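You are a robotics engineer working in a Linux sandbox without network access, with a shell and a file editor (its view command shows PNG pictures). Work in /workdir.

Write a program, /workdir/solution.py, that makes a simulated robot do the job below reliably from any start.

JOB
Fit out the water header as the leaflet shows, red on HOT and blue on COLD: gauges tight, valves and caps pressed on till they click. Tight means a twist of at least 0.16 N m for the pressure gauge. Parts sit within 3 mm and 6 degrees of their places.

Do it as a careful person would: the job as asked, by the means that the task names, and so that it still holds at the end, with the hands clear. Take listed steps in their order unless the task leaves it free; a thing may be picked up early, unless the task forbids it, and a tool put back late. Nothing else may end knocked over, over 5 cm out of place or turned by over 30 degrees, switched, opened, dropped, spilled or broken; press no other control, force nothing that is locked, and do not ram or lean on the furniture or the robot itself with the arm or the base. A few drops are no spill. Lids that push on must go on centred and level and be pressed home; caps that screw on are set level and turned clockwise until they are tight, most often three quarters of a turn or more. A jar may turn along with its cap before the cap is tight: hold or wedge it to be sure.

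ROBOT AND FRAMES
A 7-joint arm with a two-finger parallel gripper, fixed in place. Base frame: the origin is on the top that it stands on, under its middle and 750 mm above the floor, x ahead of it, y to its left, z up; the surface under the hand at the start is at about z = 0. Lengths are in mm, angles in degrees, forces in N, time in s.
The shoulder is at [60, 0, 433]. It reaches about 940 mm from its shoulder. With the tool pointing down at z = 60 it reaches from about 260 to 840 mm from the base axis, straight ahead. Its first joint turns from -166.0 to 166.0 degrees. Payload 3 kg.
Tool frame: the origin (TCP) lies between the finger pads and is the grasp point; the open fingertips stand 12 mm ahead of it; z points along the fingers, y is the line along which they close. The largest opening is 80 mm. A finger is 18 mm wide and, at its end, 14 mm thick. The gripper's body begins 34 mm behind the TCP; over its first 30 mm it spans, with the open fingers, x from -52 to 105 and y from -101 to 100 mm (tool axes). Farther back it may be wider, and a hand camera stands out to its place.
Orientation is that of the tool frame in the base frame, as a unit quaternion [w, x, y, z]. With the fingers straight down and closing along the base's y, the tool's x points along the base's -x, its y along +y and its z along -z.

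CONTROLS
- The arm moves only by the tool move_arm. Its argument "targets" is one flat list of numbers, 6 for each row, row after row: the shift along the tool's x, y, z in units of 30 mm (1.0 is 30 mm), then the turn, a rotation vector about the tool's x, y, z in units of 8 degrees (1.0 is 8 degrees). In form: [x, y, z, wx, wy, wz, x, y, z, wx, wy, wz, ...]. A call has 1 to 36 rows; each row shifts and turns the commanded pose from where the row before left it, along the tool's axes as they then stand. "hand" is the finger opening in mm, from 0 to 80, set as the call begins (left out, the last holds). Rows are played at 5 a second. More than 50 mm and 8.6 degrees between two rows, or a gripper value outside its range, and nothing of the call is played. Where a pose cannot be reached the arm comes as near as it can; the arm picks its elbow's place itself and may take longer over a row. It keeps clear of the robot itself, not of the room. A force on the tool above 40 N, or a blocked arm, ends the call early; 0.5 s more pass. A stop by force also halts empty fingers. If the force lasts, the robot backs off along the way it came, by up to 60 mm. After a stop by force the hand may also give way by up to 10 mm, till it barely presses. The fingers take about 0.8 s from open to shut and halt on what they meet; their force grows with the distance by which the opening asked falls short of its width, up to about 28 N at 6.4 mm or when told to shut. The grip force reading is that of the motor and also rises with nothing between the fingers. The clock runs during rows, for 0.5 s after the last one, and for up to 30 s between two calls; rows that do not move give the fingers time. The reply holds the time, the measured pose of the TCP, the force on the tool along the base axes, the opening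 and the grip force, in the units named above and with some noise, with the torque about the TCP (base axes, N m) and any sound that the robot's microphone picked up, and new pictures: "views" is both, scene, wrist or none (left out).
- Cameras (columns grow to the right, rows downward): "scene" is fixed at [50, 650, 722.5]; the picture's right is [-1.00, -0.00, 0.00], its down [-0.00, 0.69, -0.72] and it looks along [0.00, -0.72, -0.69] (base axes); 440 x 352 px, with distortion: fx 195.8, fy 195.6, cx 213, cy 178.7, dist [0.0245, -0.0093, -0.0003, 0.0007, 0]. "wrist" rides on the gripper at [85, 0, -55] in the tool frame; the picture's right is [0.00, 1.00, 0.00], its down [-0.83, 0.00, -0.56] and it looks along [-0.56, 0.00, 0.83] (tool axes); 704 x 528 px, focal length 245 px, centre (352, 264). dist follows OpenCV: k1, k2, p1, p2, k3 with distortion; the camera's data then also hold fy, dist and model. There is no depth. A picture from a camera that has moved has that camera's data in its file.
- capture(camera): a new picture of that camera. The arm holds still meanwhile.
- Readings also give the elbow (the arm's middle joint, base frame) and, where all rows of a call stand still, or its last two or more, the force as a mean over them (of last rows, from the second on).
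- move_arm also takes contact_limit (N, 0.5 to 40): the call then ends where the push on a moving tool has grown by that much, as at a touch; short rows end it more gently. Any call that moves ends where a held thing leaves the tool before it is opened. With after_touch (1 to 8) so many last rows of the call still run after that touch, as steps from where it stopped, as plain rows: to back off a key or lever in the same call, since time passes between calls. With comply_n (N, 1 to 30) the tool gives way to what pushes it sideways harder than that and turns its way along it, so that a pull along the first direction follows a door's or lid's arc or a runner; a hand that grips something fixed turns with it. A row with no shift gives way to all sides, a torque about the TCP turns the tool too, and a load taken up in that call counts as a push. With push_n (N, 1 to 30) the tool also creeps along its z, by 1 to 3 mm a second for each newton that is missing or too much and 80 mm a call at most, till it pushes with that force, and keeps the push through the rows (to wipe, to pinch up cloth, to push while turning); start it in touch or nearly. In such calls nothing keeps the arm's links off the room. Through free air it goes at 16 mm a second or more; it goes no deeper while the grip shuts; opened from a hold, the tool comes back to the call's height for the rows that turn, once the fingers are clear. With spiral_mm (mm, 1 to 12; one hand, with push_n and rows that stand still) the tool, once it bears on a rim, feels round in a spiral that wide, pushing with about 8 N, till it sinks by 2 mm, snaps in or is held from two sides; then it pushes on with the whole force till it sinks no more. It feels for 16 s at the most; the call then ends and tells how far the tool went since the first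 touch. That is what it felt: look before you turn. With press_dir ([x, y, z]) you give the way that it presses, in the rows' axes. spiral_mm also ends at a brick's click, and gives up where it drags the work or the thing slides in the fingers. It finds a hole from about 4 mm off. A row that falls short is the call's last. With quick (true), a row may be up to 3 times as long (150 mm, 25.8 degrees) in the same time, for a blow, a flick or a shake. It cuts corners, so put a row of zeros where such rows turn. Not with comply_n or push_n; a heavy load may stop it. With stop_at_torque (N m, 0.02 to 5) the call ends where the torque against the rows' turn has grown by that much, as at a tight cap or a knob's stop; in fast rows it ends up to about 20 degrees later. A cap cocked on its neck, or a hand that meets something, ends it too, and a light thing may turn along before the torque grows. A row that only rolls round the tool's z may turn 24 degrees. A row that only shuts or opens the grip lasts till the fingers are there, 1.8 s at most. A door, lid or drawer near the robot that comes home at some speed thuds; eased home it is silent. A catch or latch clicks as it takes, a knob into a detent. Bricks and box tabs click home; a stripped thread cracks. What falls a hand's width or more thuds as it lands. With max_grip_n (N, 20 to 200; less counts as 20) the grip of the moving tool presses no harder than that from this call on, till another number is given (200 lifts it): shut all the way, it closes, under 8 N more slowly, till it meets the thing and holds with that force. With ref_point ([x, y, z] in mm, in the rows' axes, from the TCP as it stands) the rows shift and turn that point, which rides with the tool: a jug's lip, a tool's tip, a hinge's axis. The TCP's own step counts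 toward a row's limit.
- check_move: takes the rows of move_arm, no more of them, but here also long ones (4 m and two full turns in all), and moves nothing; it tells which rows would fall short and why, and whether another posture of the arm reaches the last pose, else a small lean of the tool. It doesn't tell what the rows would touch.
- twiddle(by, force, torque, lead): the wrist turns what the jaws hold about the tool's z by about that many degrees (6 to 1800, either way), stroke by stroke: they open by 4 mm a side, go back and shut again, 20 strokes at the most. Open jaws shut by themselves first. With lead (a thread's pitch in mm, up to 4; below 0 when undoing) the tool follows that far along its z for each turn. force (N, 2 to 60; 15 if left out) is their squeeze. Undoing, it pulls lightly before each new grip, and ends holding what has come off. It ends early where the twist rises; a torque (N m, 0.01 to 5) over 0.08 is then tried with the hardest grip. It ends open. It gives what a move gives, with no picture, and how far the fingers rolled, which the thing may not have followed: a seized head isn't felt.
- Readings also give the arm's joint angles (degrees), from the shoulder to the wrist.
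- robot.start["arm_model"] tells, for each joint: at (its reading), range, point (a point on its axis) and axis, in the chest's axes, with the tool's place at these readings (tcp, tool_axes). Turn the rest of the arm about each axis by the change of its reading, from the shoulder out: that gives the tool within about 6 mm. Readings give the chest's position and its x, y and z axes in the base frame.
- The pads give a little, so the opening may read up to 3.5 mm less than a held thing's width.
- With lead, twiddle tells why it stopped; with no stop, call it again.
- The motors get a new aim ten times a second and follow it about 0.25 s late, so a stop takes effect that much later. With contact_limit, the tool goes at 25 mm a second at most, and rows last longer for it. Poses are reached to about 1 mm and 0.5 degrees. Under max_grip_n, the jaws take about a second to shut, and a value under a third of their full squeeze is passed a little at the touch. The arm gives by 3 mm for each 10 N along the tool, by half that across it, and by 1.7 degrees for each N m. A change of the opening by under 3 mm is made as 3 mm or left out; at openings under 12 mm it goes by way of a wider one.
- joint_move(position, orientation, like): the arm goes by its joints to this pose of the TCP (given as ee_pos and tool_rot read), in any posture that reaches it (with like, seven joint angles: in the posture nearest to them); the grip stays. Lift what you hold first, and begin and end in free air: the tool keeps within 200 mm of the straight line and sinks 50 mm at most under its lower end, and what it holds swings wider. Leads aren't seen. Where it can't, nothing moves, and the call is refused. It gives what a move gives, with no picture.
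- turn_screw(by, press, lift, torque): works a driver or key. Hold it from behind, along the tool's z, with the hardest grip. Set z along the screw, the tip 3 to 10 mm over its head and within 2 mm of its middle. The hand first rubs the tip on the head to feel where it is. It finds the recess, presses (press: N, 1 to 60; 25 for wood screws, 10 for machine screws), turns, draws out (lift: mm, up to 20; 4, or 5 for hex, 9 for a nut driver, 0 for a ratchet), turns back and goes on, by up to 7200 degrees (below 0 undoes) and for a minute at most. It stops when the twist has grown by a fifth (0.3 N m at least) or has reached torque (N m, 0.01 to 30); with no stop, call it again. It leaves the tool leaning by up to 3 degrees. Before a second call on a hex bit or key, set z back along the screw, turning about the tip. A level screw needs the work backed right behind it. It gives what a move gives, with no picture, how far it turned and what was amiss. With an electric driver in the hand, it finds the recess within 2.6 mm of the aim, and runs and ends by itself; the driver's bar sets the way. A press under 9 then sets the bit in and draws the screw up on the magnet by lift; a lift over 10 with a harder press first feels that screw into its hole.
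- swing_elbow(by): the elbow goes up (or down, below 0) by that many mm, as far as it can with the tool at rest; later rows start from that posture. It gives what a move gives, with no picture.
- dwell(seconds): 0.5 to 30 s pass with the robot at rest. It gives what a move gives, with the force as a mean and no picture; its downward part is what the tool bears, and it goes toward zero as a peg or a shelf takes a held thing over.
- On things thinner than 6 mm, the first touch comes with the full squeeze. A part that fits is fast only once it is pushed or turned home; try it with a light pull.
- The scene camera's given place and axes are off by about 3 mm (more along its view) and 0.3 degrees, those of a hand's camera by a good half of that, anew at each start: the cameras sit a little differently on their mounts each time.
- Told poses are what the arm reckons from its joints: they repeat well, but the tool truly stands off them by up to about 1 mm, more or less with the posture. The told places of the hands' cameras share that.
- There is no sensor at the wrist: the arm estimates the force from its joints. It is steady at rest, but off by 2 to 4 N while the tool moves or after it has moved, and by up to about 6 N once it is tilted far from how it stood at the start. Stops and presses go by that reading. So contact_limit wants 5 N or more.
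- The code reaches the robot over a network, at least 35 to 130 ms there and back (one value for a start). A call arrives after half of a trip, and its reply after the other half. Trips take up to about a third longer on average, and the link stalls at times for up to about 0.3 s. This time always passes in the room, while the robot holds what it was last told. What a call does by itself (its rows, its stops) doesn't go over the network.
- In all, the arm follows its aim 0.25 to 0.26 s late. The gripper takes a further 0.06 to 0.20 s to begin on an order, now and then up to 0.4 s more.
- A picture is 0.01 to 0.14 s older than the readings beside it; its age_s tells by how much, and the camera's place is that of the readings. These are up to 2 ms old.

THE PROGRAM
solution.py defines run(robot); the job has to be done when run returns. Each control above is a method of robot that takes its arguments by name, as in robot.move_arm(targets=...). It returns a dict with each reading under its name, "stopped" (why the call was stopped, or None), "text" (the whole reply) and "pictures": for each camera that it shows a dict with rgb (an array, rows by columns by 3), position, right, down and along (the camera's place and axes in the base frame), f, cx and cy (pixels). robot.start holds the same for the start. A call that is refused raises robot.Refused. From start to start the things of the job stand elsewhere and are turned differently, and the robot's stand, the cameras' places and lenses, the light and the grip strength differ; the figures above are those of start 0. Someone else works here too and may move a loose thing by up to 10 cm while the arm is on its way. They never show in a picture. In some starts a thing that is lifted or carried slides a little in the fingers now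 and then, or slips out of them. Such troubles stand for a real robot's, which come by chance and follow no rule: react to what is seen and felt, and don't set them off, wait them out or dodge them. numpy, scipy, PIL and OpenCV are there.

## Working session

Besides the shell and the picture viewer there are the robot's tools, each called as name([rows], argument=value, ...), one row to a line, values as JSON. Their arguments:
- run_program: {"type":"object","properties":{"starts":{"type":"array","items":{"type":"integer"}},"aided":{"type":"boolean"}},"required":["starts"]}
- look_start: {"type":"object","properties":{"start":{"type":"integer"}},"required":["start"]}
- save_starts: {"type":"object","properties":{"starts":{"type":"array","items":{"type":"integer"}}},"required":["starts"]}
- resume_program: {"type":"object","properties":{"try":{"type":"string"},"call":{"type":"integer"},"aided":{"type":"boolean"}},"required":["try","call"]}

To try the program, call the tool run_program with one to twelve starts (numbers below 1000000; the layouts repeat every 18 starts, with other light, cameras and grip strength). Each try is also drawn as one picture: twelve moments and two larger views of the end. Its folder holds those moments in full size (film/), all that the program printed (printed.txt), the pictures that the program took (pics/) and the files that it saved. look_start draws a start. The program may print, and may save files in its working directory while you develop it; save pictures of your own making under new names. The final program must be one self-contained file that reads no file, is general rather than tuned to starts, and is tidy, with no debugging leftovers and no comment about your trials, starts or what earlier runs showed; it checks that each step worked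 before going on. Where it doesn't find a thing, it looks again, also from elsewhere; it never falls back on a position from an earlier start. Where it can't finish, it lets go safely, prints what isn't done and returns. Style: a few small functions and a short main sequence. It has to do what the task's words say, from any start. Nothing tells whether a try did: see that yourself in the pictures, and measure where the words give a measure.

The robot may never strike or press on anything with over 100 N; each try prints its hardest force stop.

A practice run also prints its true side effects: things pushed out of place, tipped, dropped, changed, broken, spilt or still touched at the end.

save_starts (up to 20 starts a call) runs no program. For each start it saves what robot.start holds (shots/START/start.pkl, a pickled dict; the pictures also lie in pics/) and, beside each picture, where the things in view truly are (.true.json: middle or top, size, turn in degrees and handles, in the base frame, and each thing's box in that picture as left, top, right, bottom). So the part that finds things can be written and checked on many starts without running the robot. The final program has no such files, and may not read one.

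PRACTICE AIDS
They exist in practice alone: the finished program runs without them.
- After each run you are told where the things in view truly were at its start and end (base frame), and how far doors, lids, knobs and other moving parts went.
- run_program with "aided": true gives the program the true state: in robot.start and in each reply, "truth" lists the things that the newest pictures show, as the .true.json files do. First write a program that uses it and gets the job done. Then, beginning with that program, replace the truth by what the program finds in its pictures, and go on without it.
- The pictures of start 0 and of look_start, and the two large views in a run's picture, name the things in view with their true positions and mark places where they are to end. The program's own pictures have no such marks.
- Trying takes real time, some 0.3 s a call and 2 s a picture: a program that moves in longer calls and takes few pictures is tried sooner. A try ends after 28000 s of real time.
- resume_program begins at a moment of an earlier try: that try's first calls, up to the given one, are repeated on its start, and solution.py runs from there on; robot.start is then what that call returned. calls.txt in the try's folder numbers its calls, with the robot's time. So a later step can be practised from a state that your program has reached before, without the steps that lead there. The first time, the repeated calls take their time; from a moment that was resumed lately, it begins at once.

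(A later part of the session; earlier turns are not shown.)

```bash
cd /workdir && cat src/d_vision.py
```

```text
# ---------------------------------------------------------------- seeing

CAMERA_IN_TOOL = pose((85, 0, -55)) @ pose(turn=-Y * 34.22) @ pose(turn=Z * 90)
PAD_Z = 3.7


def ramp(value, zero, one):
    return np.clip((value - zero) / (one - zero), 0, 1)


def grey_of(pictures):
    """The colour that grey things have in these pictures."""
    colours = np.vstack([p["rgb"][::6, ::6].reshape(-1, 3) for p in pictures]) + 0.5
    colours = colours[(colours.min(1) > 0.65 * colours.max(1)) & (abs(colours.max(1) - 140) < 105)]
    return np.median(colours / colours.mean(1, keepdims=True), 0)


def paint_maps(rgb):
    """How much each pixel looks like each paint, from 0 to 1."""
    hue, sat, val = cv2.split(cv2.cvtColor(cv2.GaussianBlur(rgb, (0, 0), 0.7), cv2.COLOR_RGB2HSV))
    hue = (hue + 60) % 360 - 60
    lit = ramp(val, 0.04, 0.10)
    around = cv2.resize(cv2.medianBlur((val[::4, ::4] * 255).astype(np.uint8), 41), val.shape[::-1]) / 255

    def band(low, high, soft):
        return ramp(hue, low - soft, low + soft) * ramp(hue, high + soft, high - soft) * lit

    red = band(-25, 11, 3) * ramp(sat, 0.22, 0.5)
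    blue = band(200, 245, 10) * ramp(sat, 0.18, 0.42)
    brass = np.maximum(band(31, 65, 3) * ramp(sat, 0.42, 0.58), band(44, 68, 3) * ramp(sat, 0.15, 0.25) * ramp(val, 0.6, 0.8))
    copper = band(11, 28, 3) * ramp(sat, 0.4, 0.52)
    wood = band(24, 44, 3) * ramp(sat, 0.11, 0.19) * ramp(sat, 0.62, 0.5)
    black = ramp(val / (around + 0.01), 0.8, 0.5) * np.maximum(ramp(sat, 0.4, 0.25), ramp(val, 0.16, 0.1))
    white = ramp(val / (around + 0.01), 0.9, 1.25) * ramp(sat, 0.2, 0.1)
    return np.float32([red, blue, brass, copper, wood, black, white])


def finger_pieces(gap):
    """The pads and the fingers, in the tool frame."""
    def level(side, x, y0, y1, z):
        y0, y1 = sorted((side * (gap / 2 + y0), side * (gap / 2 + y1)))
        return np.array([[-x, y0, z], [x, y0, z], [x, y1, z], [-x, y1, z]], float)

    pieces = []
    for side in (-1, 1):
        pieces += [Piece(BLACK, level(side, 9, 0, 8, -5), level(side, 9, 0, 8, 12)),
                   Piece(WHITE, level(side, 9, 8, 14, -5), level(side, 9, 8, 14, 12)),
                   Piece(WHITE, level(side, 10.5, 16, 26.5, -25), level(side, 9, 7, 15, -5)),
                   Piece(WHITE, level(side, 10.5, 9, 26.5, -36), level(side, 10.5, 9, 26.5, -25))]
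    return pieces


class View:
    """One picture of the hand's camera; mount is that camera's offset from its told place."""

    def __init__(self, picture, gap, grey, mount=np.eye(4)):
        self.rgb = np.minimum(picture["rgb"] / (255 * grey), 1).astype(np.float32)
        self.focal, self.centre = picture["f"], np.array([picture["cx"], picture["cy"]]) - 0.5
        self.told = pose(picture["position"])
        self.told[:3, :3] = Rotation.from_matrix(
            np.c_[picture["right"], picture["down"], picture["along"]]).as_matrix()
        self.tool, self.gap = self.told @ inverse(CAMERA_IN_TOOL), gap
        self.paints = paint_maps(self.rgb)
        self.set_mount(mount)

    def set_mount(self, mount):
        """clear is where the hand does not hide the room; open is what no known thing explains."""
        self.camera = self.told @ mount
        hand = np.zeros(self.rgb.shape[:2], np.uint8)
        for piece in finger_pieces(self.gap) + [block(WHITE, (-24, 24), (-101, 101), (-64, -34))]:
            cv2.fillConvexPoly(hand, self.hull(piece, self.tool), 1, shift=3)
        hand[[0, -1]] = hand[:, [0, -1]] = 1
        self.clear = 1 - cv2.dilate(hand, np.ones((5, 5))).astype(np.float32)
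        self.open = self.clear.copy()

    def hide(self, shape, T):
        """Take out the pixels of a thing that stands in front of what is sought."""
        mask = np.zeros(self.rgb.shape[:2], np.uint8)
        for piece in shape.pieces:
            cv2.fillConvexPoly(mask, self.hull(piece, T), 1, shift=3)
        free = 1 - cv2.dilate(mask, np.ones((9, 9)))
        self.clear, self.open = self.clear * free, self.open * free

    def colourless(self):
        """This view with all that is red or blue closed, since it may stand in front of what is sought."""
        view = copy.copy(self)
        view.open = self.open * (cv2.dilate(self.paints[RED] + self.paints[BLUE], np.ones((3, 3))) < 0.3)
        return view

    def hull(self, piece, T):
        """The piece's outline in eighths of a pixel."""
        corners = np.clip(self.project(apply(T, piece.corners)), -3000, 3000)
        return cv2.convexHull(np.round(8 * corners).astype(np.int32))[:, 0]

    def window(self, hulls):
        corners = np.vstack(hulls) // 8
        low, high = (np.clip(c, 0, self.rgb.shape[1::-1]) for c in (corners.min(0) - 7, corners.max(0) + 8))
        return low.astype(np.int32), np.s_[low[1]:high[1], low[0]:high[0]]

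    def explain(self, shape, T):
        """Close the pixels that show this thing."""
        for piece in shape.pieces:
            hull = self.hull(piece, T)
            low, window = self.window([hull])
            mask = np.zeros(self.open[window].shape, np.uint8)
            if mask.size:
                cv2.fillConvexPoly(mask, hull - 8 * low, 1, shift=3)
                mask = cv2.dilate(mask, np.ones((5, 5))) & (self.paints[piece.paint][window] > 0.3)
                self.open[window] *= 1 - cv2.dilate(mask, np.ones((3, 3)))

    def cover(self, kind, T):
        """Pixels that show the thing's paints, open pixels that should, all of its pixels, and spill."""
        eye = apply(inverse(T), self.camera[:3, 3])
        pieces = sorted(kind.shape.pieces, key=lambda p: -np.linalg.norm(p.middle - eye))
        hulls = [self.hull(piece, T) for piece in pieces]
        low, window = self.window(hulls)
        free = self.open[window]
        if not free.size or apply(inverse(self.camera) @ T, kind.corners)[:, 2].min() < 10:
            return np.zeros(4)
        label = np.zeros(free.shape, np.uint8)
        for piece, hull in zip(pieces, hulls):
            cv2.fillConvexPoly(label, hull - 8 * low, piece.paint + 1, shift=3)
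        paints, inside = self.paints[(slice(None),) + window], np.minimum(label, 1)
        shown = sum((paints[p] * free)[label == p + 1].sum() for p in {piece.paint for piece in pieces})
        rim = cv2.dilate(inside, np.ones((9, 9))) - cv2.dilate(inside, np.ones((3, 3)))
        due, whole = (free * inside).sum(), cv2.contourArea(cv2.convexHull(np.vstack(hulls))) / 64
        return np.array([shown, due, whole, due * (paints[kind.paint] * free * rim).sum() / (rim.sum() + 1)])

    def project(self, points):
        p = apply(inverse(self.camera), points)
        return self.centre + self.focal * p[..., :2] / np.maximum(p[..., 2:], 1.0)

    def on_level(self, pixels, z):
        """Where the rays through pixels come down to a height."""
        pixels = (np.asarray(pixels, float) - self.centre) / self.focal
        rays = pixels @ self.camera[:3, :2].T + self.camera[:3, 2]
        return self.camera[:3, 3] + rays * (z - self.camera[2, 3]) / np.minimum(rays[..., 2:], -1e-3)


def sample(image, pixels):
    """The image's values at pixels (rows by columns by 2); zero outside."""
    return cv2.remap(image, np.clip(pixels, -9, 9999).astype(np.float32), None, cv2.INTER_LINEAR)


def sample_paints(view, paints, pixels):
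    out = np.zeros(pixels.shape[:2], np.float32)
    for paint in set(paints) - {NOTHING}:
        out[paints == paint] = sample(view.paints[paint], pixels[paints == paint])
    return out


def find_borders(view, shape, T, reach):
    """Seek the shape's borders within reach pixels of where pose T puts them."""
    points, out, inner, outer = shape.outline(apply(inverse(T), view.camera[:3, 3]), view.focal)
    pixels = view.project(apply(T, points))
    seen = sample(view.clear, pixels[None])[0] > 0.99
    points, out, inner, outer, pixels = (a[seen] for a in (points, out, inner, outer, pixels))
    if not len(points):
        return points, pixels, pixels, np.zeros(0)
    normal = unit(view.project(apply(T, points + 0.1 * out)) - pixels)
    along = np.cross(out, points - apply(inverse(T), view.camera[:3, 3]))
    along = unit(view.project(apply(T, points + 0.1 * unit(along))) - pixels)
    normal = unit(normal - along * (normal * along).sum(1, keepdims=True))
    steps = np.arange(-2 * reach - 6, 2 * reach + 7) / 2
    line = pixels[:, None] + normal[:, None] * steps[None, :, None]
    colour = sum(sample(view.rgb, line + along[:, None] * k) for k in (-1, 0, 1)) / 3
    change = np.zeros(line.shape[:2])
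    change[:, 1:-1] = np.linalg.norm(colour[:, 2:] - colour[:, :-2], axis=2)
    own, other = sample_paints(view, inner, line), sample_paints(view, outer, line)
    likely = np.roll(own, 4, 1) * (1 - np.roll(own, -4, 1))
    likely *= np.where(outer[:, None] == NOTHING, 1, 0.3 + 0.7 * np.roll(other, -4, 1))
    likely[inner == outer] = 0.7
    score = change * likely * np.exp(-0.5 * (steps / reach) ** 2) * (abs(steps) <= reach)
    rows, best = np.arange(len(points))[:, None], score.argmax(1)[:, None]
    near = np.clip(best + np.arange(-2, 3), 0, len(steps) - 1)
    near = np.clip(near[rows, change[rows, near].argmax(1)[:, None]] + np.arange(-3, 4), 0, len(steps) - 1)
    peak = np.maximum(change[rows, near] - 0.5 * change[rows, near].max(1, keepdims=True), 0) + 1e-9
    found = pixels + normal * ((peak * steps[near]).sum(1) / peak.sum(1))[:, None]
    return points, found, normal, ramp(score.max(1), 0.008, 0.04)


def nudged(T, frame, step):
    """T after a shift and a turn (six numbers) in the axes and about the origin of frame."""
    return frame @ pose(step[:3], step[3:]) @ inverse(frame) @ T


def misfit(view, borders, T):
    """Pixels by which the shape at T misses the borders found, weighted."""
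    points, found, normal, weight = borders
    return np.sqrt(weight) * ((view.project(apply(T, points)) - found) * normal).sum(1)


def agreement(view, shape, T):
    """The share of the shape's outline that the view shows within a pixel of where T puts it."""
    points, found, normal, weight = find_borders(view, shape, T, 4)
    return weight[abs(misfit(view, (points, found, normal, 1), T)) < 1].sum() / (len(points) + 10)


def adjust(views, shape, placed, slack, reaches):
    """The step, of about slack at most, with which placed(view, step) lays the shape on its borders."""
    step, slack = np.zeros(len(slack)), np.array(slack, float)
    for reach in reaches:
        borders = [find_borders(view, shape, placed(view, step * slack), reach) for view in views]

        def misses(s):
            return np.concatenate([misfit(v, b, placed(v, s * slack)) for v, b in zip(views, borders)])

        for _ in range(3):
            miss = misses(step)
            slope = np.array([misses(step + 1e-3 * e) - miss for e in np.eye(len(step))]) / 1e-3
            trusted = slope / (1 + (4 * miss / reach) ** 2)
            step -= np.linalg.solve(trusted @ slope.T + np.eye(len(step)), trusted @ miss + step)
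    return step * slack


def fit(views, shape, guess, frame, slack, reaches=(8, 4, 2, 2)):
    """The pose near guess that the views show; slack is given in frame's axes."""
    return nudged(guess, frame, adjust(views, shape, lambda _, s: nudged(guess, frame, s), slack, reaches))


def calibrate(views, header):
    """The header's pose and the camera's mount, from views in which the camera sits as told."""
    def level(s):
        return header @ pose((s[0], s[1], 0), Z * s[2])

    def placed(view, s):
        return view.camera @ inverse(view.told @ pose(s[3:6], s[6:])) @ level(s)

    step = adjust(views, HEADER, placed, (5, 5, 1, 1, 1, 1.5, 0.1, 0.1, 0.1), (8, 5, 3, 2, 2))
    return level(step), pose(step[3:6], step[6:])


def match(views, shape, poses):
    """A quick test of many poses: the open pixels that show the shape's paints, and those that should."""
    dots, poses = shape.dots, np.array(poses)
    points = (poses[:, :3, :3] @ dots[:, :3].T + poses[:, :3, 3:]).transpose(2, 0, 1)
    normals = (poses[:, :3, :3] @ dots[:, 3:6].T).transpose(2, 0, 1)
    shown, due = np.zeros(len(poses)), np.zeros(len(poses))
    for view in views:
        back = view.camera[:3, 3] - points
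        depth = np.maximum(-back @ view.camera[:3, 2], 1)
        pixels = view.project(points)
        area = dots[0, 6] * np.maximum(np.einsum("ijk,ijk->ij", normals, back), 0) * view.focal ** 2 / depth ** 3
        area *= sample(view.open, pixels) * (depth > 20)
        shown += (area * sample_paints(view, dots[:, 7].astype(int), pixels)).sum(0)
        due += area.sum(0)
    return shown, due


def spots(view, paint, z, least):
    """Middles, at height z, of the patches of a paint that cover at least so many square mm."""
    mask = (view.paints[paint] * view.clear > 0.5).astype(np.uint8)
    _, _, stats, middles = cv2.connectedComponentsWithStats(cv2.morphologyEx(mask, cv2.MORPH_OPEN, np.ones((2, 2))))
    places = view.on_level(middles[1:], z)
    depth = (places - view.camera[:3, 3]) @ view.camera[:3, 2]
    area = stats[1:, cv2.CC_STAT_AREA] * (depth / view.focal) ** 2
    return places[(area > least) & (area < 12000) & (np.linalg.norm(places, axis=1) < 1000)]


def level_frame(T):
    return pose(T[:3, 3])


def find_header(views):
    """The header's pose from a red and a blue clamp side by side, or None."""
    guesses = []
    for view in views:
        for red, blue in itertools.product(spots(view, RED, 48, 250), spots(view, BLUE, 48, 250)):
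            if 60 < np.linalg.norm(red - blue) < 110:
                across = pose((red + blue) / 2 * [1, 1, 0], Z * (heading(red - blue) - 90))
                guesses += [across @ pose(turn=Z * turn) @ pose(-X * x)
                            for x in (117.5, -37.5) for turn in (-8, -4, 0, 4, 8)]
    if not guesses:
        return None
    shown, due = match(views, HEADER, guesses)
    best = guesses[np.argmax(shown - 0.4 * due)]
    best = fit(views, HEADER, best, level_frame(best), (20, 20, 1, 0.01, 0.01, 5), (10, 6, 3, 2))
    shown, due = match(views, HEADER, [best])
    return pose(best[:3, 3] * [1, 1, 0], Z * heading(best[:, 0])) if shown[0] > 0.4 * due[0] > 0 else None


def find_leaflet(views, header):
    """The pose of the leaflet's foot, from the step in brightness along its lower edge."""
    strip = np.dstack(np.meshgrid(np.arange(-130, 131, 6.0), np.arange(-45, 45.0), 0))
    best, found = 0.3, header @ pose((LEAFLET_X, 105, 0))
    for turn in np.arange(-9, 9.1, 0.5):
        T, steps = header @ pose((LEAFLET_X, 140, 0), Z * turn), np.zeros(len(strip))
        for view in views:
            pixels = view.project(apply(T, strip))
            if sample(view.clear, pixels).min() > 0.9:
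                light = np.log(sample(view.rgb, pixels).mean(2) + 0.02)
                steps += np.percentile(cv2.filter2D(light, -1, np.sign(np.arange(-5, 6))[:, None] / 5), 30, axis=1)
        if steps.max() > best:
            best, found = steps.max(), T @ pose(Y * (strip[steps.argmax(), 0, 1] - 7.5))
    return found
```

```bash
cd /workdir && cat src/e_scene.py src/f_arm.py
```

```text
# ---------------------------------------------------------------- where the things are

class Thing:
    def __init__(self, kind, T):
        self.kind, self.pose = kind, T

    @property
    def centre(self):
        return apply(self.pose, self.kind.middle)

    @property
    def tilt(self):
        return angle_between(self.pose[:3, 2], Z)

    @property
    def on_end(self):
        return abs(self.tilt - 90) > 80

    @property
    def points(self):
        return apply(self.pose, self.kind.shape.points)


def resting(kind, turned, at):
    """The pose, turned as given, with the middle over a point and the lowest corner at its height."""
    T = shifted(turned, at - apply(turned, kind.middle))
    return shifted(T, Z * (at[2] - apply(T, kind.corners)[:, 2].min()))


def best_views(views, thing, count=3):
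    """The views that show most of the thing."""
    sizes = np.array([view.cover(thing.kind, thing.pose)[1] for view in views])
    return [views[i] for i in np.argsort(-sizes)[:count] if sizes[i] > max(30, 0.1 * sizes.max())]


def judge(views, thing):
    """The share of the thing's open pixels that bear it out, their number, and the share in sight."""
    covers = np.array([view.cover(thing.kind, thing.pose) for view in views]).reshape(-1, 4)
    shown, due, _, spill = covers.sum(0)
    return (shown - 0.5 * spill) / (due + 1), due, max(covers[:, 1] / (covers[:, 2] + 30), default=0)


def gone(views, thing):
    """Whether views from above, with all known things explained, show something else in the thing's place."""
    _, due, in_sight = judge([v for v in views if angle_between(v.camera[:3, 3] - thing.centre, Z) < 62], thing)
    return in_sight > 0.6 and due > 100


def find_lever(views, kind, T):
    """A valve's pose, rolled about its axis to where its lever shows."""
    def score(rolled):
        return sum(view.cover(kind, rolled)[:2] @ (1, -0.5) for view in views)

    return max((T @ pose(turn=Z * roll) for roll in range(0, 360, 12)), key=score)


def settle(views, thing, reaches=(8, 4, 2), rise=0.1):
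    """Fit a thing's pose to the views; one that stands may be about rise higher or lower."""
    kind = thing.kind
    frame = pose(thing.centre, Z * heading(thing.pose[:, 2]))
    loose = len(views) > 1
    slack = (4, 4, rise, rise, rise, 8) if thing.on_end else (4, 4, 0.3 + loose, 10, 0.5 + 2 * loose, 6)
    T = thing.pose
    if kind in VALVES.values():
        T = find_lever(views, kind, fit(views, kind.shape, T, frame, slack, reaches[:1]))
    return Thing(kind, fit(views, kind.shape, T, frame, slack, reaches))


def find_in_hand(view, kind, held):
    """A held part's pose in the tool frame; it may have slid or swung between the pads."""
    shape, pads, before = kind.shape, view.tool @ pose(Z * PAD_Z), view.tool @ held
    slides = [nudged(before, pads, (x, 0, z, 0, swing, 0))
              for x in range(-9, 10, 3) for z in range(-9, 16, 3) for swing in range(-42, 43, 6)]
    shown, due = match([view], shape, slides)
    starts = [before] + [slides[i] for i in np.argsort(0.6 * due - shown)[:12:4]]
    kept = fit([view], shape, before, pads, (1, 0.3, 0.5, 0.3, 1, 3), (10, 5, 3, 2))
    slid = max((fit([view], shape, T, pads, (5, 0.3, 5, 0.3, 6, 4), (10, 5, 3, 2, 2)) for T in starts),
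               key=lambda T: agreement(view, shape, T))
    moved = not alike(kept, slid, 2, 2) and agreement(view, shape, slid) > agreement(view, shape, kept) + 0.08
    for T in (kept, slid)[:1 + moved]: print("   held" if T is kept else "SLID", kind.name, (inverse(pads) @ T @ inverse(before) @ pads)[:3, 3], turn_between(pads, T @ inverse(before) @ pads), round(agreement(view, shape, T), 2))  #DBG
    return inverse(view.tool) @ (slid if moved else kept)


def find_on_seat(view, step):
    """The part that stands on a step's seat, at any depth from the mouth down, or None."""
    kind = step.kind
    poses = [shifted(step.seat, Z * rise) for rise in np.arange(0, step.mouth - step.seat[2, 3] + 2, 2)]
    T = max(poses, key=lambda T: view.cover(kind, T) @ (1, -0.5, 0, -0.3))
    if kind in VALVES.values():
        T = find_lever([view], kind, T)
    thing = Thing(kind, fit([view], kind.shape, T, level_frame(T), (0.3, 0.3, 2, 0.3, 0.3, 8), (6, 3, 2)))
    share, _, in_sight = judge([view], thing)
    print("   on seat", round(share, 2), round(in_sight, 2))  #DBG
    return thing if share > 0.55 and in_sight > 0.2 else None


def sits_home(thing, step):
    lever = angle_between(thing.pose[:3, 0], step.seat[:3, 0]) if step.kind in VALVES.values() else 0
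    return (thing.pose - step.seat)[2, 3] < 2.5 and lever < 4


class Scene:
    """The header, the parts fitted to it and the loose things on the bench."""

    def __init__(self, header, leaflet):
        self.header, self.fitted, self.loose, self.held = header, [], [], None
        self.furniture = np.vstack([apply(leaflet, LEAFLET.points), apply(header, BACK_SIGN.points), ROBOT_STAND.points])
        grid = np.dstack(np.meshgrid(np.arange(*BENCH_X, 4.0), np.arange(*BENCH_Y, 4.0), 0))
        self.floor = BOARD.corners[:, 2].max() * (abs(grid - BOARD.middle) < np.ptp(BOARD.corners, axis=0) / 2)[..., :2].all(2)
        self.grid = apply(header, grid) + Z * self.floor[..., None]
        self.bench = ~ROBOT_STAND.contains((self.grid + 80 * Z).reshape(-1, 3)).reshape(self.floor.shape)

    def obstacles(self, without=None):
        things = [thing.points for thing in self.fitted + self.loose if thing is not without]
        return np.vstack([self.furniture, apply(self.header, HEADER.points)] + things)

    def missing(self, kind):
        return KIT[kind] - sum(thing.kind is kind for thing in self.fitted + self.loose + [self.held] if thing)

    def seeds(self, views, paint, height, size):
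        """Points of the bench over which the views show a paint at that height."""
        points, votes, weights = self.grid + Z * height, 0, 1e-3
        for view in views:
            pixels = view.project(points)
            weight = sample(view.open, pixels) * (300 / np.linalg.norm(points - view.camera[:3, 3], axis=2)) ** 4
            votes, weights = votes + weight * sample(view.paints[paint], pixels), weights + weight
        votes = cv2.blur(votes / weights, (size, size)) * self.bench
        order = np.argsort(-votes, axis=None)[:min(600, (votes > 0.4).sum())]
        return self.grid.reshape(-1, 3)[order]

    def guesses(self, views, kind, tilt, roll):
        """Likely things of one kind in one stance, no two of them at the same place."""
        headings = range(0, 360, 15) if tilt % 180 else range(0, 180, 10) if kind is RACK else (0,)
        turns = [resting(kind, pose(turn=Z * a) @ pose(turn=Y * tilt) @ pose(turn=Z * roll), 0 * Z) for a in headings]
        height = apply(turns[0], kind.middle)[2] if kind not in (GAUGE, RACK) else kind.length
        paint = BLACK if kind is GAUGE and tilt else kind.paint
        seeds = self.seeds(views, paint, height, 9 if kind in (GAUGE, RACK) else 3)
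        poses = np.repeat([turns], len(seeds), axis=0)
        poses[..., :3, 3] += seeds[:, None]
        poses, found = poses.reshape(-1, 4, 4), []
        if len(poses):
            shown, due = match(views, kind.shape, poses)
            centres, score = poses[:, :3] @ np.r_[kind.middle, 1], (shown - 0.45 * due) * (due > 40)
            while score.max() > 0 and len(found) < 2 * self.missing(kind) + 1:
                found.append(Thing(kind, poses[score.argmax()]))
                score[np.linalg.norm(centres - found[-1].centre, axis=1) < max(20, kind.width)] = 0
        return found

    def admit(self, views, things, least):
        """Enter the things that the views bear out, the best first, each pixel for one of them only."""
        def merit(thing):
            share, due, _ = judge(views, thing)
            return (share - 0.3) * due

        for thing in sorted(things, key=merit, reverse=True):
            share, _, in_sight = judge(views, thing)
            dots = apply(thing.pose, thing.kind.shape.dots[:, :3])
            clash = any(other.kind.shape.contains(apply(inverse(other.pose), dots)).mean() > 0.33
                        for other in self.loose + self.fitted)
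            if share > least and in_sight > 0.3 and not clash and self.missing(thing.kind) > 0:
                self.loose.append(thing)
                for view in views:
                    view.explain(thing.kind.shape, thing.pose)

    def seek(self, views, kind, usual):
        """Seek things of a kind: as they are laid out, or else in any stance."""
        if kind is RACK:
            views = [view.colourless() for view in views]
        if kind in STUBS.values():
            holes = [rack.pose @ pose(hole) for rack in self.loose if rack.kind is RACK for hole in HOLES]
            self.admit(views, [Thing(kind, hole) for hole in holes], 0.55)
        stances = kind.stances if not usual else kind.stances[:2 if kind in VALVES.values() else kind not in STUBS.values()]
        self.admit(views, [settle(best_views(views, thing), thing) for stance in stances if self.missing(kind) > 0
                           for thing in self.guesses(views, kind, *stance)], 0.65 if usual else 0.6)

    def explain(self, views):
        for view in views:
            view.explain(HEADER, self.header)
            view.explain(ROBOT_STAND, np.eye(4))
            for thing in self.fitted + self.loose:
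                view.explain(thing.kind.shape, thing.pose)

    def update(self, views):
        """Forget the things that are no longer where they were, and seek those that are missing."""
        self.explain(views)
        self.loose = [thing for thing in self.loose if not gone(views, thing)]
        for usual, kind in itertools.product((True, False), KIT):
            if self.missing(kind) > 0:
                self.seek(views, kind, usual)
                self.explain(views if kind is RACK else [])

    def recheck(self, view, thing):
        """Update the scene from a close view; returns the thing as it is now, if it is still about there."""
        self.loose.remove(thing)
        self.explain([view])
        self.admit([view], [settle([view], thing, (12, 6, 3, 2), 0.4)], 0.6)
        self.update([view])
        return next((t for t in self.loose if t.kind is thing.kind and np.linalg.norm(t.centre - thing.centre) < 8
                     and angle_between(t.pose[:3, 2], thing.pose[:3, 2]) < 12), None)


# ---------------------------------------------------------------- the arm

class Trouble(Exception):
    """A step did not go as it should."""


class Short(Trouble):
    """The arm did not get as far as it was told."""


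class Chain:
    """The arm's kinematics, for many postures at once."""

    def __init__(self, start):
        model, chest = start["arm_model"], pose(start["chest position"])
        chest[:3, :3] = np.transpose(start["chest axes"])
        self.zero, (self.low, self.high) = np.array(model["at"]), np.transpose(model["range"])
        self.points, self.axes = apply(chest, model["point"]), unit(model["axis"] @ chest[:3, :3].T)
        self.tool = pose(model["tcp"])
        self.tool[:3, :3] = Rotation.from_matrix(np.transpose(model["tool_axes"])).as_matrix()
        self.tool, self.shoulder = chest @ self.tool, self.points[0] * [1, 1, 0]

    def forward(self, joints):
        """The tool's poses, and the joints' points and axes."""
        T, points, axes = np.tile(np.eye(4), (len(joints), 1, 1)), [], []
        for point, axis, angles in zip(self.points, self.axes, np.radians(joints - self.zero).T):
            points.append(T[:, :3, :3] @ point + T[:, :3, 3])
            axes.append(T[:, :3, :3] @ axis)
            link = np.tile(np.eye(4), (len(joints), 1, 1))
            link[:, :3, :3] = Rotation.from_rotvec(angles[:, None] * axis).as_matrix()
            link[:, :3, 3] = point - link[:, :3, :3] @ point
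            T = T @ link
        return T @ self.tool, np.stack(points, 1), np.stack(axes, 1)

    def differ(self, one, other):
        """How far the elbow or the wrist stands in one posture from where it does in the other."""
        points = self.forward(np.array([one, other]))[1]
        return np.linalg.norm(points[0] - points[1], axis=1).max()

    def solve(self, goals, like=None):
        """Postures for tool poses, and the degrees that each has to spare (below 0: out of reach)."""
        goals = np.array(goals)
        bearings = heading((goals[:, :3, 3] - 200 * goals[:, :3, 2] - self.shoulder).T)
        joints = np.tile([0, 20, 0, 120, 0, 40, 0.0] if like is None else like, (len(goals), 1))
        if like is None:
            joints[:, 0], joints[:, 6] = bearings, wrapped(bearings - heading(-goals[:, :3, 0].T))
        for turn in range(30):
            tools, points, axes = self.forward(joints)
            swing = Rotation.from_matrix(goals[:, :3, :3] @ tools[:, :3, :3].transpose(0, 2, 1)).as_rotvec()
            miss = np.c_[(goals - tools)[:, :3, 3] / 300, swing]
            J = np.dstack([np.cross(axes, tools[:, None, :3, 3] - points) / 300, axes]).transpose(0, 2, 1)
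            drift = -np.radians(joints) * [0, 0, 0.5, 0, 0.05, 0, 0] * (turn < 24)
            rest = miss - (J @ drift[..., None])[..., 0]
            step = drift + (J.transpose(0, 2, 1) @ np.linalg.solve(
                J @ J.transpose(0, 2, 1) + 1e-3 * np.eye(6), rest[..., None]))[..., 0]
            joints += np.degrees(step / np.maximum(1, 2 * abs(step).max(1, keepdims=True)))
        joints[:, 6] = wrapped(joints[:, 6] + 45) - 45
        spare = np.minimum(joints - self.low, self.high - joints)
        spare[:, 3] = np.minimum(spare[:, 3], joints[:, 3] - STRAIGHT_ELBOW)
        return joints, np.where(np.linalg.norm(miss, axis=1) < 0.003, spare.min(1), -99)


STRAIGHT_ELBOW = 32


class Arm:
    """The robot's controls in terms of poses; aim is the pose that it was last told."""

    def __init__(self, robot):
        self.robot, self.chain, self.readings = robot, Chain(robot.start), dict(robot.start)
        self.aim, self.heard = self.pose, ""

    @property
    def pose(self):
        T = pose(self.readings["ee_pos"])
        T[:3, :3] = Rotation.from_quat(np.roll(self.readings["tool_rot"], -1)).as_matrix()
        return T

    @property
    def joints(self):
        return np.array(self.readings["joint angles"], float)

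    @property
    def gap(self):
        return self.readings["finger_gap"]

    @property
    def force(self):
        return self.readings["wrist_force"][2]

    def call(self, control, aim=None, **options):
        reply = getattr(self.robot, control)(**options)
        self.readings.update(reply)
        self.heard += str(reply.get("heard", ""))
        self.aim = self.aim if aim is None else aim
        if reply["stopped"] or not alike(self.aim, self.pose, 2, 1):
            self.aim = self.pose
        if "left the tool" in (reply["stopped"] or ""):
            raise Trouble("the part slipped out of the fingers")
        return reply

    def follow(self, path, step=45.0, **options):
        """Move through the poses; returns the last reply, which tells of a stop."""
        path = spaced([self.aim, *path], step)
        path.append(path[-1])
        rows = [np.r_[apply(inverse(A), B[:3, 3]) / 30, turn_between(A, B) / 8] for A, B in zip(path, path[1:])]
        for first in range(0, len(rows), 36):
            last = min(first + 36, len(rows))
            reply = self.call("move_arm", path[last], targets=np.ravel(rows[first:last]).tolist(), **options)
            if reply["stopped"]:
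                break
        return reply

    def move(self, *path, **options):
        """A move through free air."""
        stopped = self.follow(path, **options)["stopped"]
        if stopped:
            raise Trouble(f"a move was stopped: {stopped}")
        if not alike(path[-1], self.pose, 5, 3):
            raise Short("a move fell short")

    def bear_on(self, by):
        """Shift the aim while the tool may be held back; returns the upward force on it."""
        aim = shifted(self.aim, by)
        if not self.follow([aim, aim])["stopped"]:
            self.aim = aim
        return self.force

    def reach(self, goal, joints):
        """Go by the joints, to the posture nearest to the given one."""
        quaternion = np.roll(Rotation.from_matrix(goal[:3, :3]).as_quat(), 1)
        try:
            self.call("joint_move", goal, position=goal[:3, 3].tolist(), orientation=quaternion.tolist(), like=joints.tolist())
        except self.robot.Refused as refusal:
            raise Short(f"a move was refused: {refusal}") from None
        self.move(goal)

    def picture(self):
        return self.call("capture", camera="wrist")["pictures"]["wrist"]

    def grip(self, opening):
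        self.call("move_arm", targets=[0.0] * 6, hand=float(opening))
        return self.gap
```

```bash
cd /workdir && cat src/g_plan.py
```

```text
# ---------------------------------------------------------------- planning

NEVER = np.inf


class Field:
    """Distances from some pieces, up to 24 mm, on a grid."""

    def __init__(self, pieces, cell):
        self.corners = np.vstack([piece.corners for piece in pieces])
        self.cell, self.low = cell, self.corners.min(0) - 25
        axes = [np.arange(low, high + 25 + cell, cell, np.float32) for low, high in zip(self.low, self.corners.max(0))]
        x, y, z = np.meshgrid(*axes, indexing="ij", sparse=True)
        self.values = np.float32(24)
        for piece in pieces:
            faces = np.float32(np.c_[piece.normals, piece.offsets])
            outside = functools.reduce(np.maximum, (a * x + b * y + c * z - d for a, b, c, d in faces))
            self.values = np.minimum(self.values, outside)

    def __call__(self, *coordinates):
        return self.values[tuple(np.clip((c - np.float32(low)) / self.cell + 0.5, 0, size - 1).astype(np.int32)
                                 for c, low, size in zip(coordinates, self.low, self.values.shape))]


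FINGER = Field(finger_pieces(0)[4:], 0.7)
BODY = Field([taper(((-25, 25), (-100, 101), -104), ((-19, 19), (-101, 101), -35)),
              taper(((-33, 33), (-35, 35), -106), ((-20, 20), (-35, 35), -35)),
              block(BLACK, (-52, -20), (-16, 16), (-82, -45)),
              taper(((-14, 14), (-14, 14), -25), ((-14, 14), (-14, 14), 1), CAMERA_IN_TOOL),
              taper(((20, 40), (-6, 6), -96), ((72, 92), (-6, 6), -68)),
              drum(WHITE, -170, -106, 46, sides=16),
              block(WHITE, (-33, 33), (-90, 0), (-145, -104)), block(WHITE, (-8, 8), (0, 104), (-120, -60))], 2.0)


def hand_room(tools, gap, points):
    """For each tool pose, how far the fingers and the gripper's body keep from the points."""
    rooms = []
    points = np.float32(np.r_[points, [[0, 0, -999]]].T)
    for T in np.float32(tools):
        x, y, z = T[:3, :3].T @ (points - T[:3, 3:])
        near = (abs(x - 25) < 105) & (abs(y) < 125) & (abs(z + 80) < 116)
        x, y, z = x[near], y[near], z[near]
        rooms.append((FINGER(x, abs(y) - gap / 2, z).min(initial=24), BODY(x, y, z).min(initial=24)))
    return np.transpose(rooms)


class Planner:
    """Rates the poses of the hand among the things of the scene, but for one that it handles."""

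    def __init__(self, chain, scene, without=None, coming=()):
        self.chain, self.scene = chain, scene
        self.points = np.vstack([scene.obstacles(without), *(thing.points for thing in coming)])
        self.tree = cKDTree(self.points[::2], balanced_tree=False)

    def near(self, tools):
        places = np.asarray(tools)[:, :3, 3]
        return self.points[((self.points > places.min(0) - (200, 200, 90)) & (self.points < places.max(0) + 220)).all(1)]

    def arm_room(self, joints):
        """How far the wrist and the forearm keep from the bench and all on it."""
        tools, points, axes = self.chain.forward(joints)
        wrist, elbow, side, tcp, back = points[:, 5], points[:, 3], axes[:, 5], tools[:, :3, 3], -tools[:, :3, 2]
        balls = ((tcp + back * 180, 52), (tcp + back * 210, 60), (wrist, 65), (wrist + 60 * side, 60),
                 (wrist - 60 * side, 60), (0.7 * wrist + 0.3 * elbow, 105), (0.4 * wrist + 0.6 * elbow, 95))
        return np.min([np.minimum(self.tree.query(centre, distance_upper_bound=150)[0], centre[:, 2]) - radius
                       for centre, radius in balls], axis=0)

    def costs(self, tools, gap):
        """How tight and how awkward each tool pose is."""
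        def tight(room, least, ample):
            return np.where(room < least, NEVER, 6 * ramp(room, ample, least) ** 2)

        fingers, body = hand_room(tools, gap, self.near(tools))
        costs = tight(fingers, 1.2, 9) + tight(body, 3, 18)
        free = costs < NEVER
        if free.any():
            joints, spare = self.chain.solve(np.concatenate([pose(Z * up) @ np.array(tools)[free] for up in (0, 70, 150)]))
            joints, (there, above, far_above) = joints[:free.sum()], spare.reshape(3, -1)
            costs[free] += (tight(self.arm_room(joints), 2, 30) + tight(np.minimum(there, above), 3, 20)
                            + 4 * ramp(far_above, 8, 0) + 3 * ramp(abs(joints[:, 6] + 45), 110, 160))
        return costs

    def room(self, tools, gap, load):
        """How far the hand and the points of its load keep from everything, over all the poses."""
        carried = np.vstack([apply(T, load) for T in tools])
        return min(hand_room(tools, gap, self.near(tools)).min(), carried[:, 2].min(),
                   self.tree.query(carried, distance_upper_bound=30)[0].min())

    def raised(self, tool, height, like=None):
        """The tool at a height, drawn outward if the arm cannot fold so far; also its posture and what that has to spare."""
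        outward = unit((tool[:3, 3] - self.chain.shoulder) * [1, 1, 0])
        tools = [shifted(tool, Z * max(0, height - tool[2, 3]) + outward * by) for by in (0, 25, 50, 75, -30, -60)]
        joints, spare = self.chain.solve(tools, like)
        best = np.argmax(np.minimum(spare, 3))
        return tools[best], joints[best], spare[best]

    def route(self, start, joints, goal, gap, load):
        """The lowest clear way across for the hand and its load; also the posture at its end."""
        for height in range(int(min(start[2, 3], goal[2, 3])), 460, 25):
            (up, first, _), (over, last, spare) = self.raised(start, height, joints), self.raised(goal, height)
            steps = np.linspace(first, last, int(abs(last - first).max() / 2) + 2)
            tools = self.chain.forward(steps)[0]
            slants = [spaced([low, high], 8)[1:] for low, high in ((start, up), (goal, over)) if (low != high)[:2, 3].any()]
            if (spare > 0 and self.room(tools, gap, load) > 16 and self.arm_room(steps).min() > 16
                    and all(self.room(slant, gap, load) > 5 for slant in slants)):
                return [up, *thinned(tools), over], last
        raise Trouble("no clear way for the hand")


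def thinned(path):
    """Fewer of the inner poses of a dense path: about one for each row."""
    kept = [path[0]]
    for T, after in zip(path[1:], path[2:]):
        if np.linalg.norm((after - kept[-1])[:3, 3]) > 44 or np.linalg.norm(turn_between(kept[-1], after)) > 7.9:
            kept.append(T)
    return kept[1:]


def headroom(tool, gap):
    """How far the hand may come down before it is too near the bench."""
    finger = FINGER.corners + Y * gap / 2
    return min(apply(tool, np.r_[finger, finger * [1, -1, 1]])[:, 2].min() - 3, apply(tool, BODY.corners)[:, 2].min() - 6)


class Grasp:
    """A way to take a thing: the tool's pose, the opening, and the thing's pose in the hand."""

    def __init__(self, thing, hold, yaw, pitch, roll=0, aside=0, play=18):
        self.thing, self.way, kind = thing, (hold, yaw, pitch, roll, aside, play), thing.kind
        endwise = hold not in kind.holds
        self.width = kind.length if endwise else kind.width
        self.opening = min(self.width + play, 79)
        self.tool = hand_pose(apply(thing.pose, Z * hold), yaw, pitch, roll) @ pose((aside, 0, -PAD_Z))
        rise = max(-headroom(self.tool, self.opening), 0 if thing.on_end else 2.5)
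        self.tool = shifted(self.tool, Z * rise)
        self.held = inverse(self.tool) @ thing.pose
        x, y, z = apply(self.held, kind.shape.points).T
        in_the_way = (abs(x) < 9.5) & (abs(y) > self.width / 2 + 2) & (z < 12.5)
        self.cost = abs(pitch) / 15 + abs(roll) / 6 + abs(aside) / 2 + (18 - play) / 5
        self.cost += 3 if endwise else 0.3 * kind.holds.index(hold)
        if rise > 7 or z.min() < -30 or in_the_way.any():
            self.cost = NEVER

    @property
    def lean(self):
        return angle_between(self.held[:3, 2], -Z)

    @property
    def fit_for_seating(self):
        """Whether the part is held near its top, between the pads, and straight enough."""
        kind, pads = self.thing.kind, apply(inverse(self.held), Z * PAD_Z)
        lean, aside = (3, 2.6) if kind is GAUGE else (18, 7) if kind in VALVES.values() else (33, 7)
        return self.lean < lean and abs(pads[0:2]).max() < aside and -8 < pads[2] - kind.holds[0] < 12


def grasps(planner, thing, cramped=False):
    """The ways in which the hand can take a thing, the easiest first."""
    kind, along, pitches = thing.kind, heading(thing.pose[:, 2]), range(-45, 46, 15)
    asides, plays = ((-2.5, 0, 2.5), [10]) if cramped else ([0], [18])
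    if thing.on_end:
        yaws = heading(thing.pose[:, 0]) + np.arange(0, 360, 7.5 if cramped else 15)
        ways = itertools.product(kind.holds[:1] if thing.tilt < 90 else kind.holds, yaws, pitches, [0], asides, plays)
    else:
        rolls = (-16, -8, 0, 8, 16) if cramped else [0]
        ways = list(itertools.product(kind.holds, (along, along + 180), pitches, rolls, asides, plays))
        if kind in (CAP, *VALVES.values()):
            ways += itertools.product([kind.length / 2], (along - 90, along + 90), pitches, [0], asides, plays)
    found = [Grasp(thing, *way) for way in ways]
    for opening in {grasp.opening for grasp in found}:
        alike = [grasp for grasp in found if grasp.opening == opening and grasp.cost < NEVER]
        for grasp, cost in zip(alike, planner.costs([grasp.tool for grasp in alike], opening) if alike else ()):
            grasp.cost += cost
    if not cramped and min(grasp.cost for grasp in found) > 4:
        found += grasps(planner, thing, True)
    return sorted((grasp for grasp in found if grasp.cost < NEVER), key=lambda grasp: grasp.cost)


def seating(planner, grasp, seat):
    """The cost and the pose of the tool that best brings a part, held so, to its seat."""
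    spins = [0] if grasp.thing.kind in VALVES.values() else range(0, 360, 15)
    tools = [seat @ pose(turn=Z * spin) @ inverse(grasp.held) for spin in spins]
    costs = planner.costs(tools, grasp.opening) + [angle_between(-T[:3, 0], planner.scene.header[:3, 1]) / 60 for T in tools]
    return costs.min(), tools[costs.argmin()]


def lowered(tool, kind, held, spot):
    """The tool, turned as it is, where the held thing touches the bench at a spot."""
    return resting(kind, tool @ held, spot) @ inverse(held)


def letting_go(grasp):
    """The cost and the pitch at which to set a thing down: upright if that can be, else lying."""
    kind, (_, _, taken, roll, _, _), options = grasp.thing.kind, grasp.way, [(NEVER, 0)]
    upright = np.clip(heading(-grasp.held[[2, 0], 2]), -52, 52)
    for pitch in (upright, *range(-45, 46, 15)):
        tool = lowered(hand_pose(0 * Z, 0, pitch, roll), kind, grasp.held, 0 * Z)
        tilt = Thing(kind, tool @ grasp.held).tilt
        if headroom(tool, grasp.opening) > -1.5:
            if tilt < kind.sway:
                options.append((tilt / 5, pitch))
            elif abs(tilt - 90) < 20 and (pitch == taken or grasp.thing.tilt > 110):
                options.append((5 + abs(tilt - 90) / 5, pitch))
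    return min(options)


def free_spots(planner, near):
    """Places on the bench with room around them and in easy reach, the best first."""
    grid = np.dstack(np.meshgrid(np.arange(BENCH_X[0] + 100, BENCH_X[1] - 100, 20), np.arange(BENCH_Y[0] + 100, -90, 20), 0))
    spots = apply(planner.scene.header, grid.reshape(-1, 3))
    room = cKDTree(planner.points[::3, :2]).query(spots[:, :2])[0]
    reach = np.linalg.norm(spots - planner.chain.shoulder, axis=1)
    costs = 6 * ramp(room, 130, 45) + (abs(reach - 480) / 130) ** 2 + np.linalg.norm(spots - near, axis=1) / 400
    costs[room < 45] = NEVER
    while costs.min() < NEVER:
        yield costs.min(), spots[costs.argmin()]
        costs[np.linalg.norm(spots - spots[costs.argmin()], axis=1) < 60] = NEVER


def landing(planner, grasp):
    """The tool pose at which to set a thing down so that it is easy to take again."""
    kind, pitch, options = grasp.thing.kind, letting_go(grasp)[1], [(NEVER, None)]
    for cost, spot in free_spots(planner, grasp.thing.centre):
        if cost > min(option[0] for option in options):
            break
        tools = [lowered(hand_pose(spot, yaw, pitch, grasp.way[3]), kind, grasp.held, spot) for yaw in range(0, 360, 15)]
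        things = [Thing(kind, tool @ grasp.held) for tool in tools]
        again = [hand_pose(apply(t.pose, Z * kind.holds[0]), *((heading(-t.pose[:, 0]), 0) if t.tilt < 45 else
                                                               (heading(t.pose[:, 2]), -45))) for t in things]
        turns = [np.linalg.norm(turn_between(grasp.tool, tool)) / 200 for tool in tools]
        options += zip(cost + planner.costs(tools, grasp.opening) + planner.costs(again, grasp.opening) + turns, tools)
    cost, tool = min(options, key=lambda option: option[0])
    if cost == NEVER:
        raise Trouble(f"no room to set the {kind.name} down")
    return tool
```

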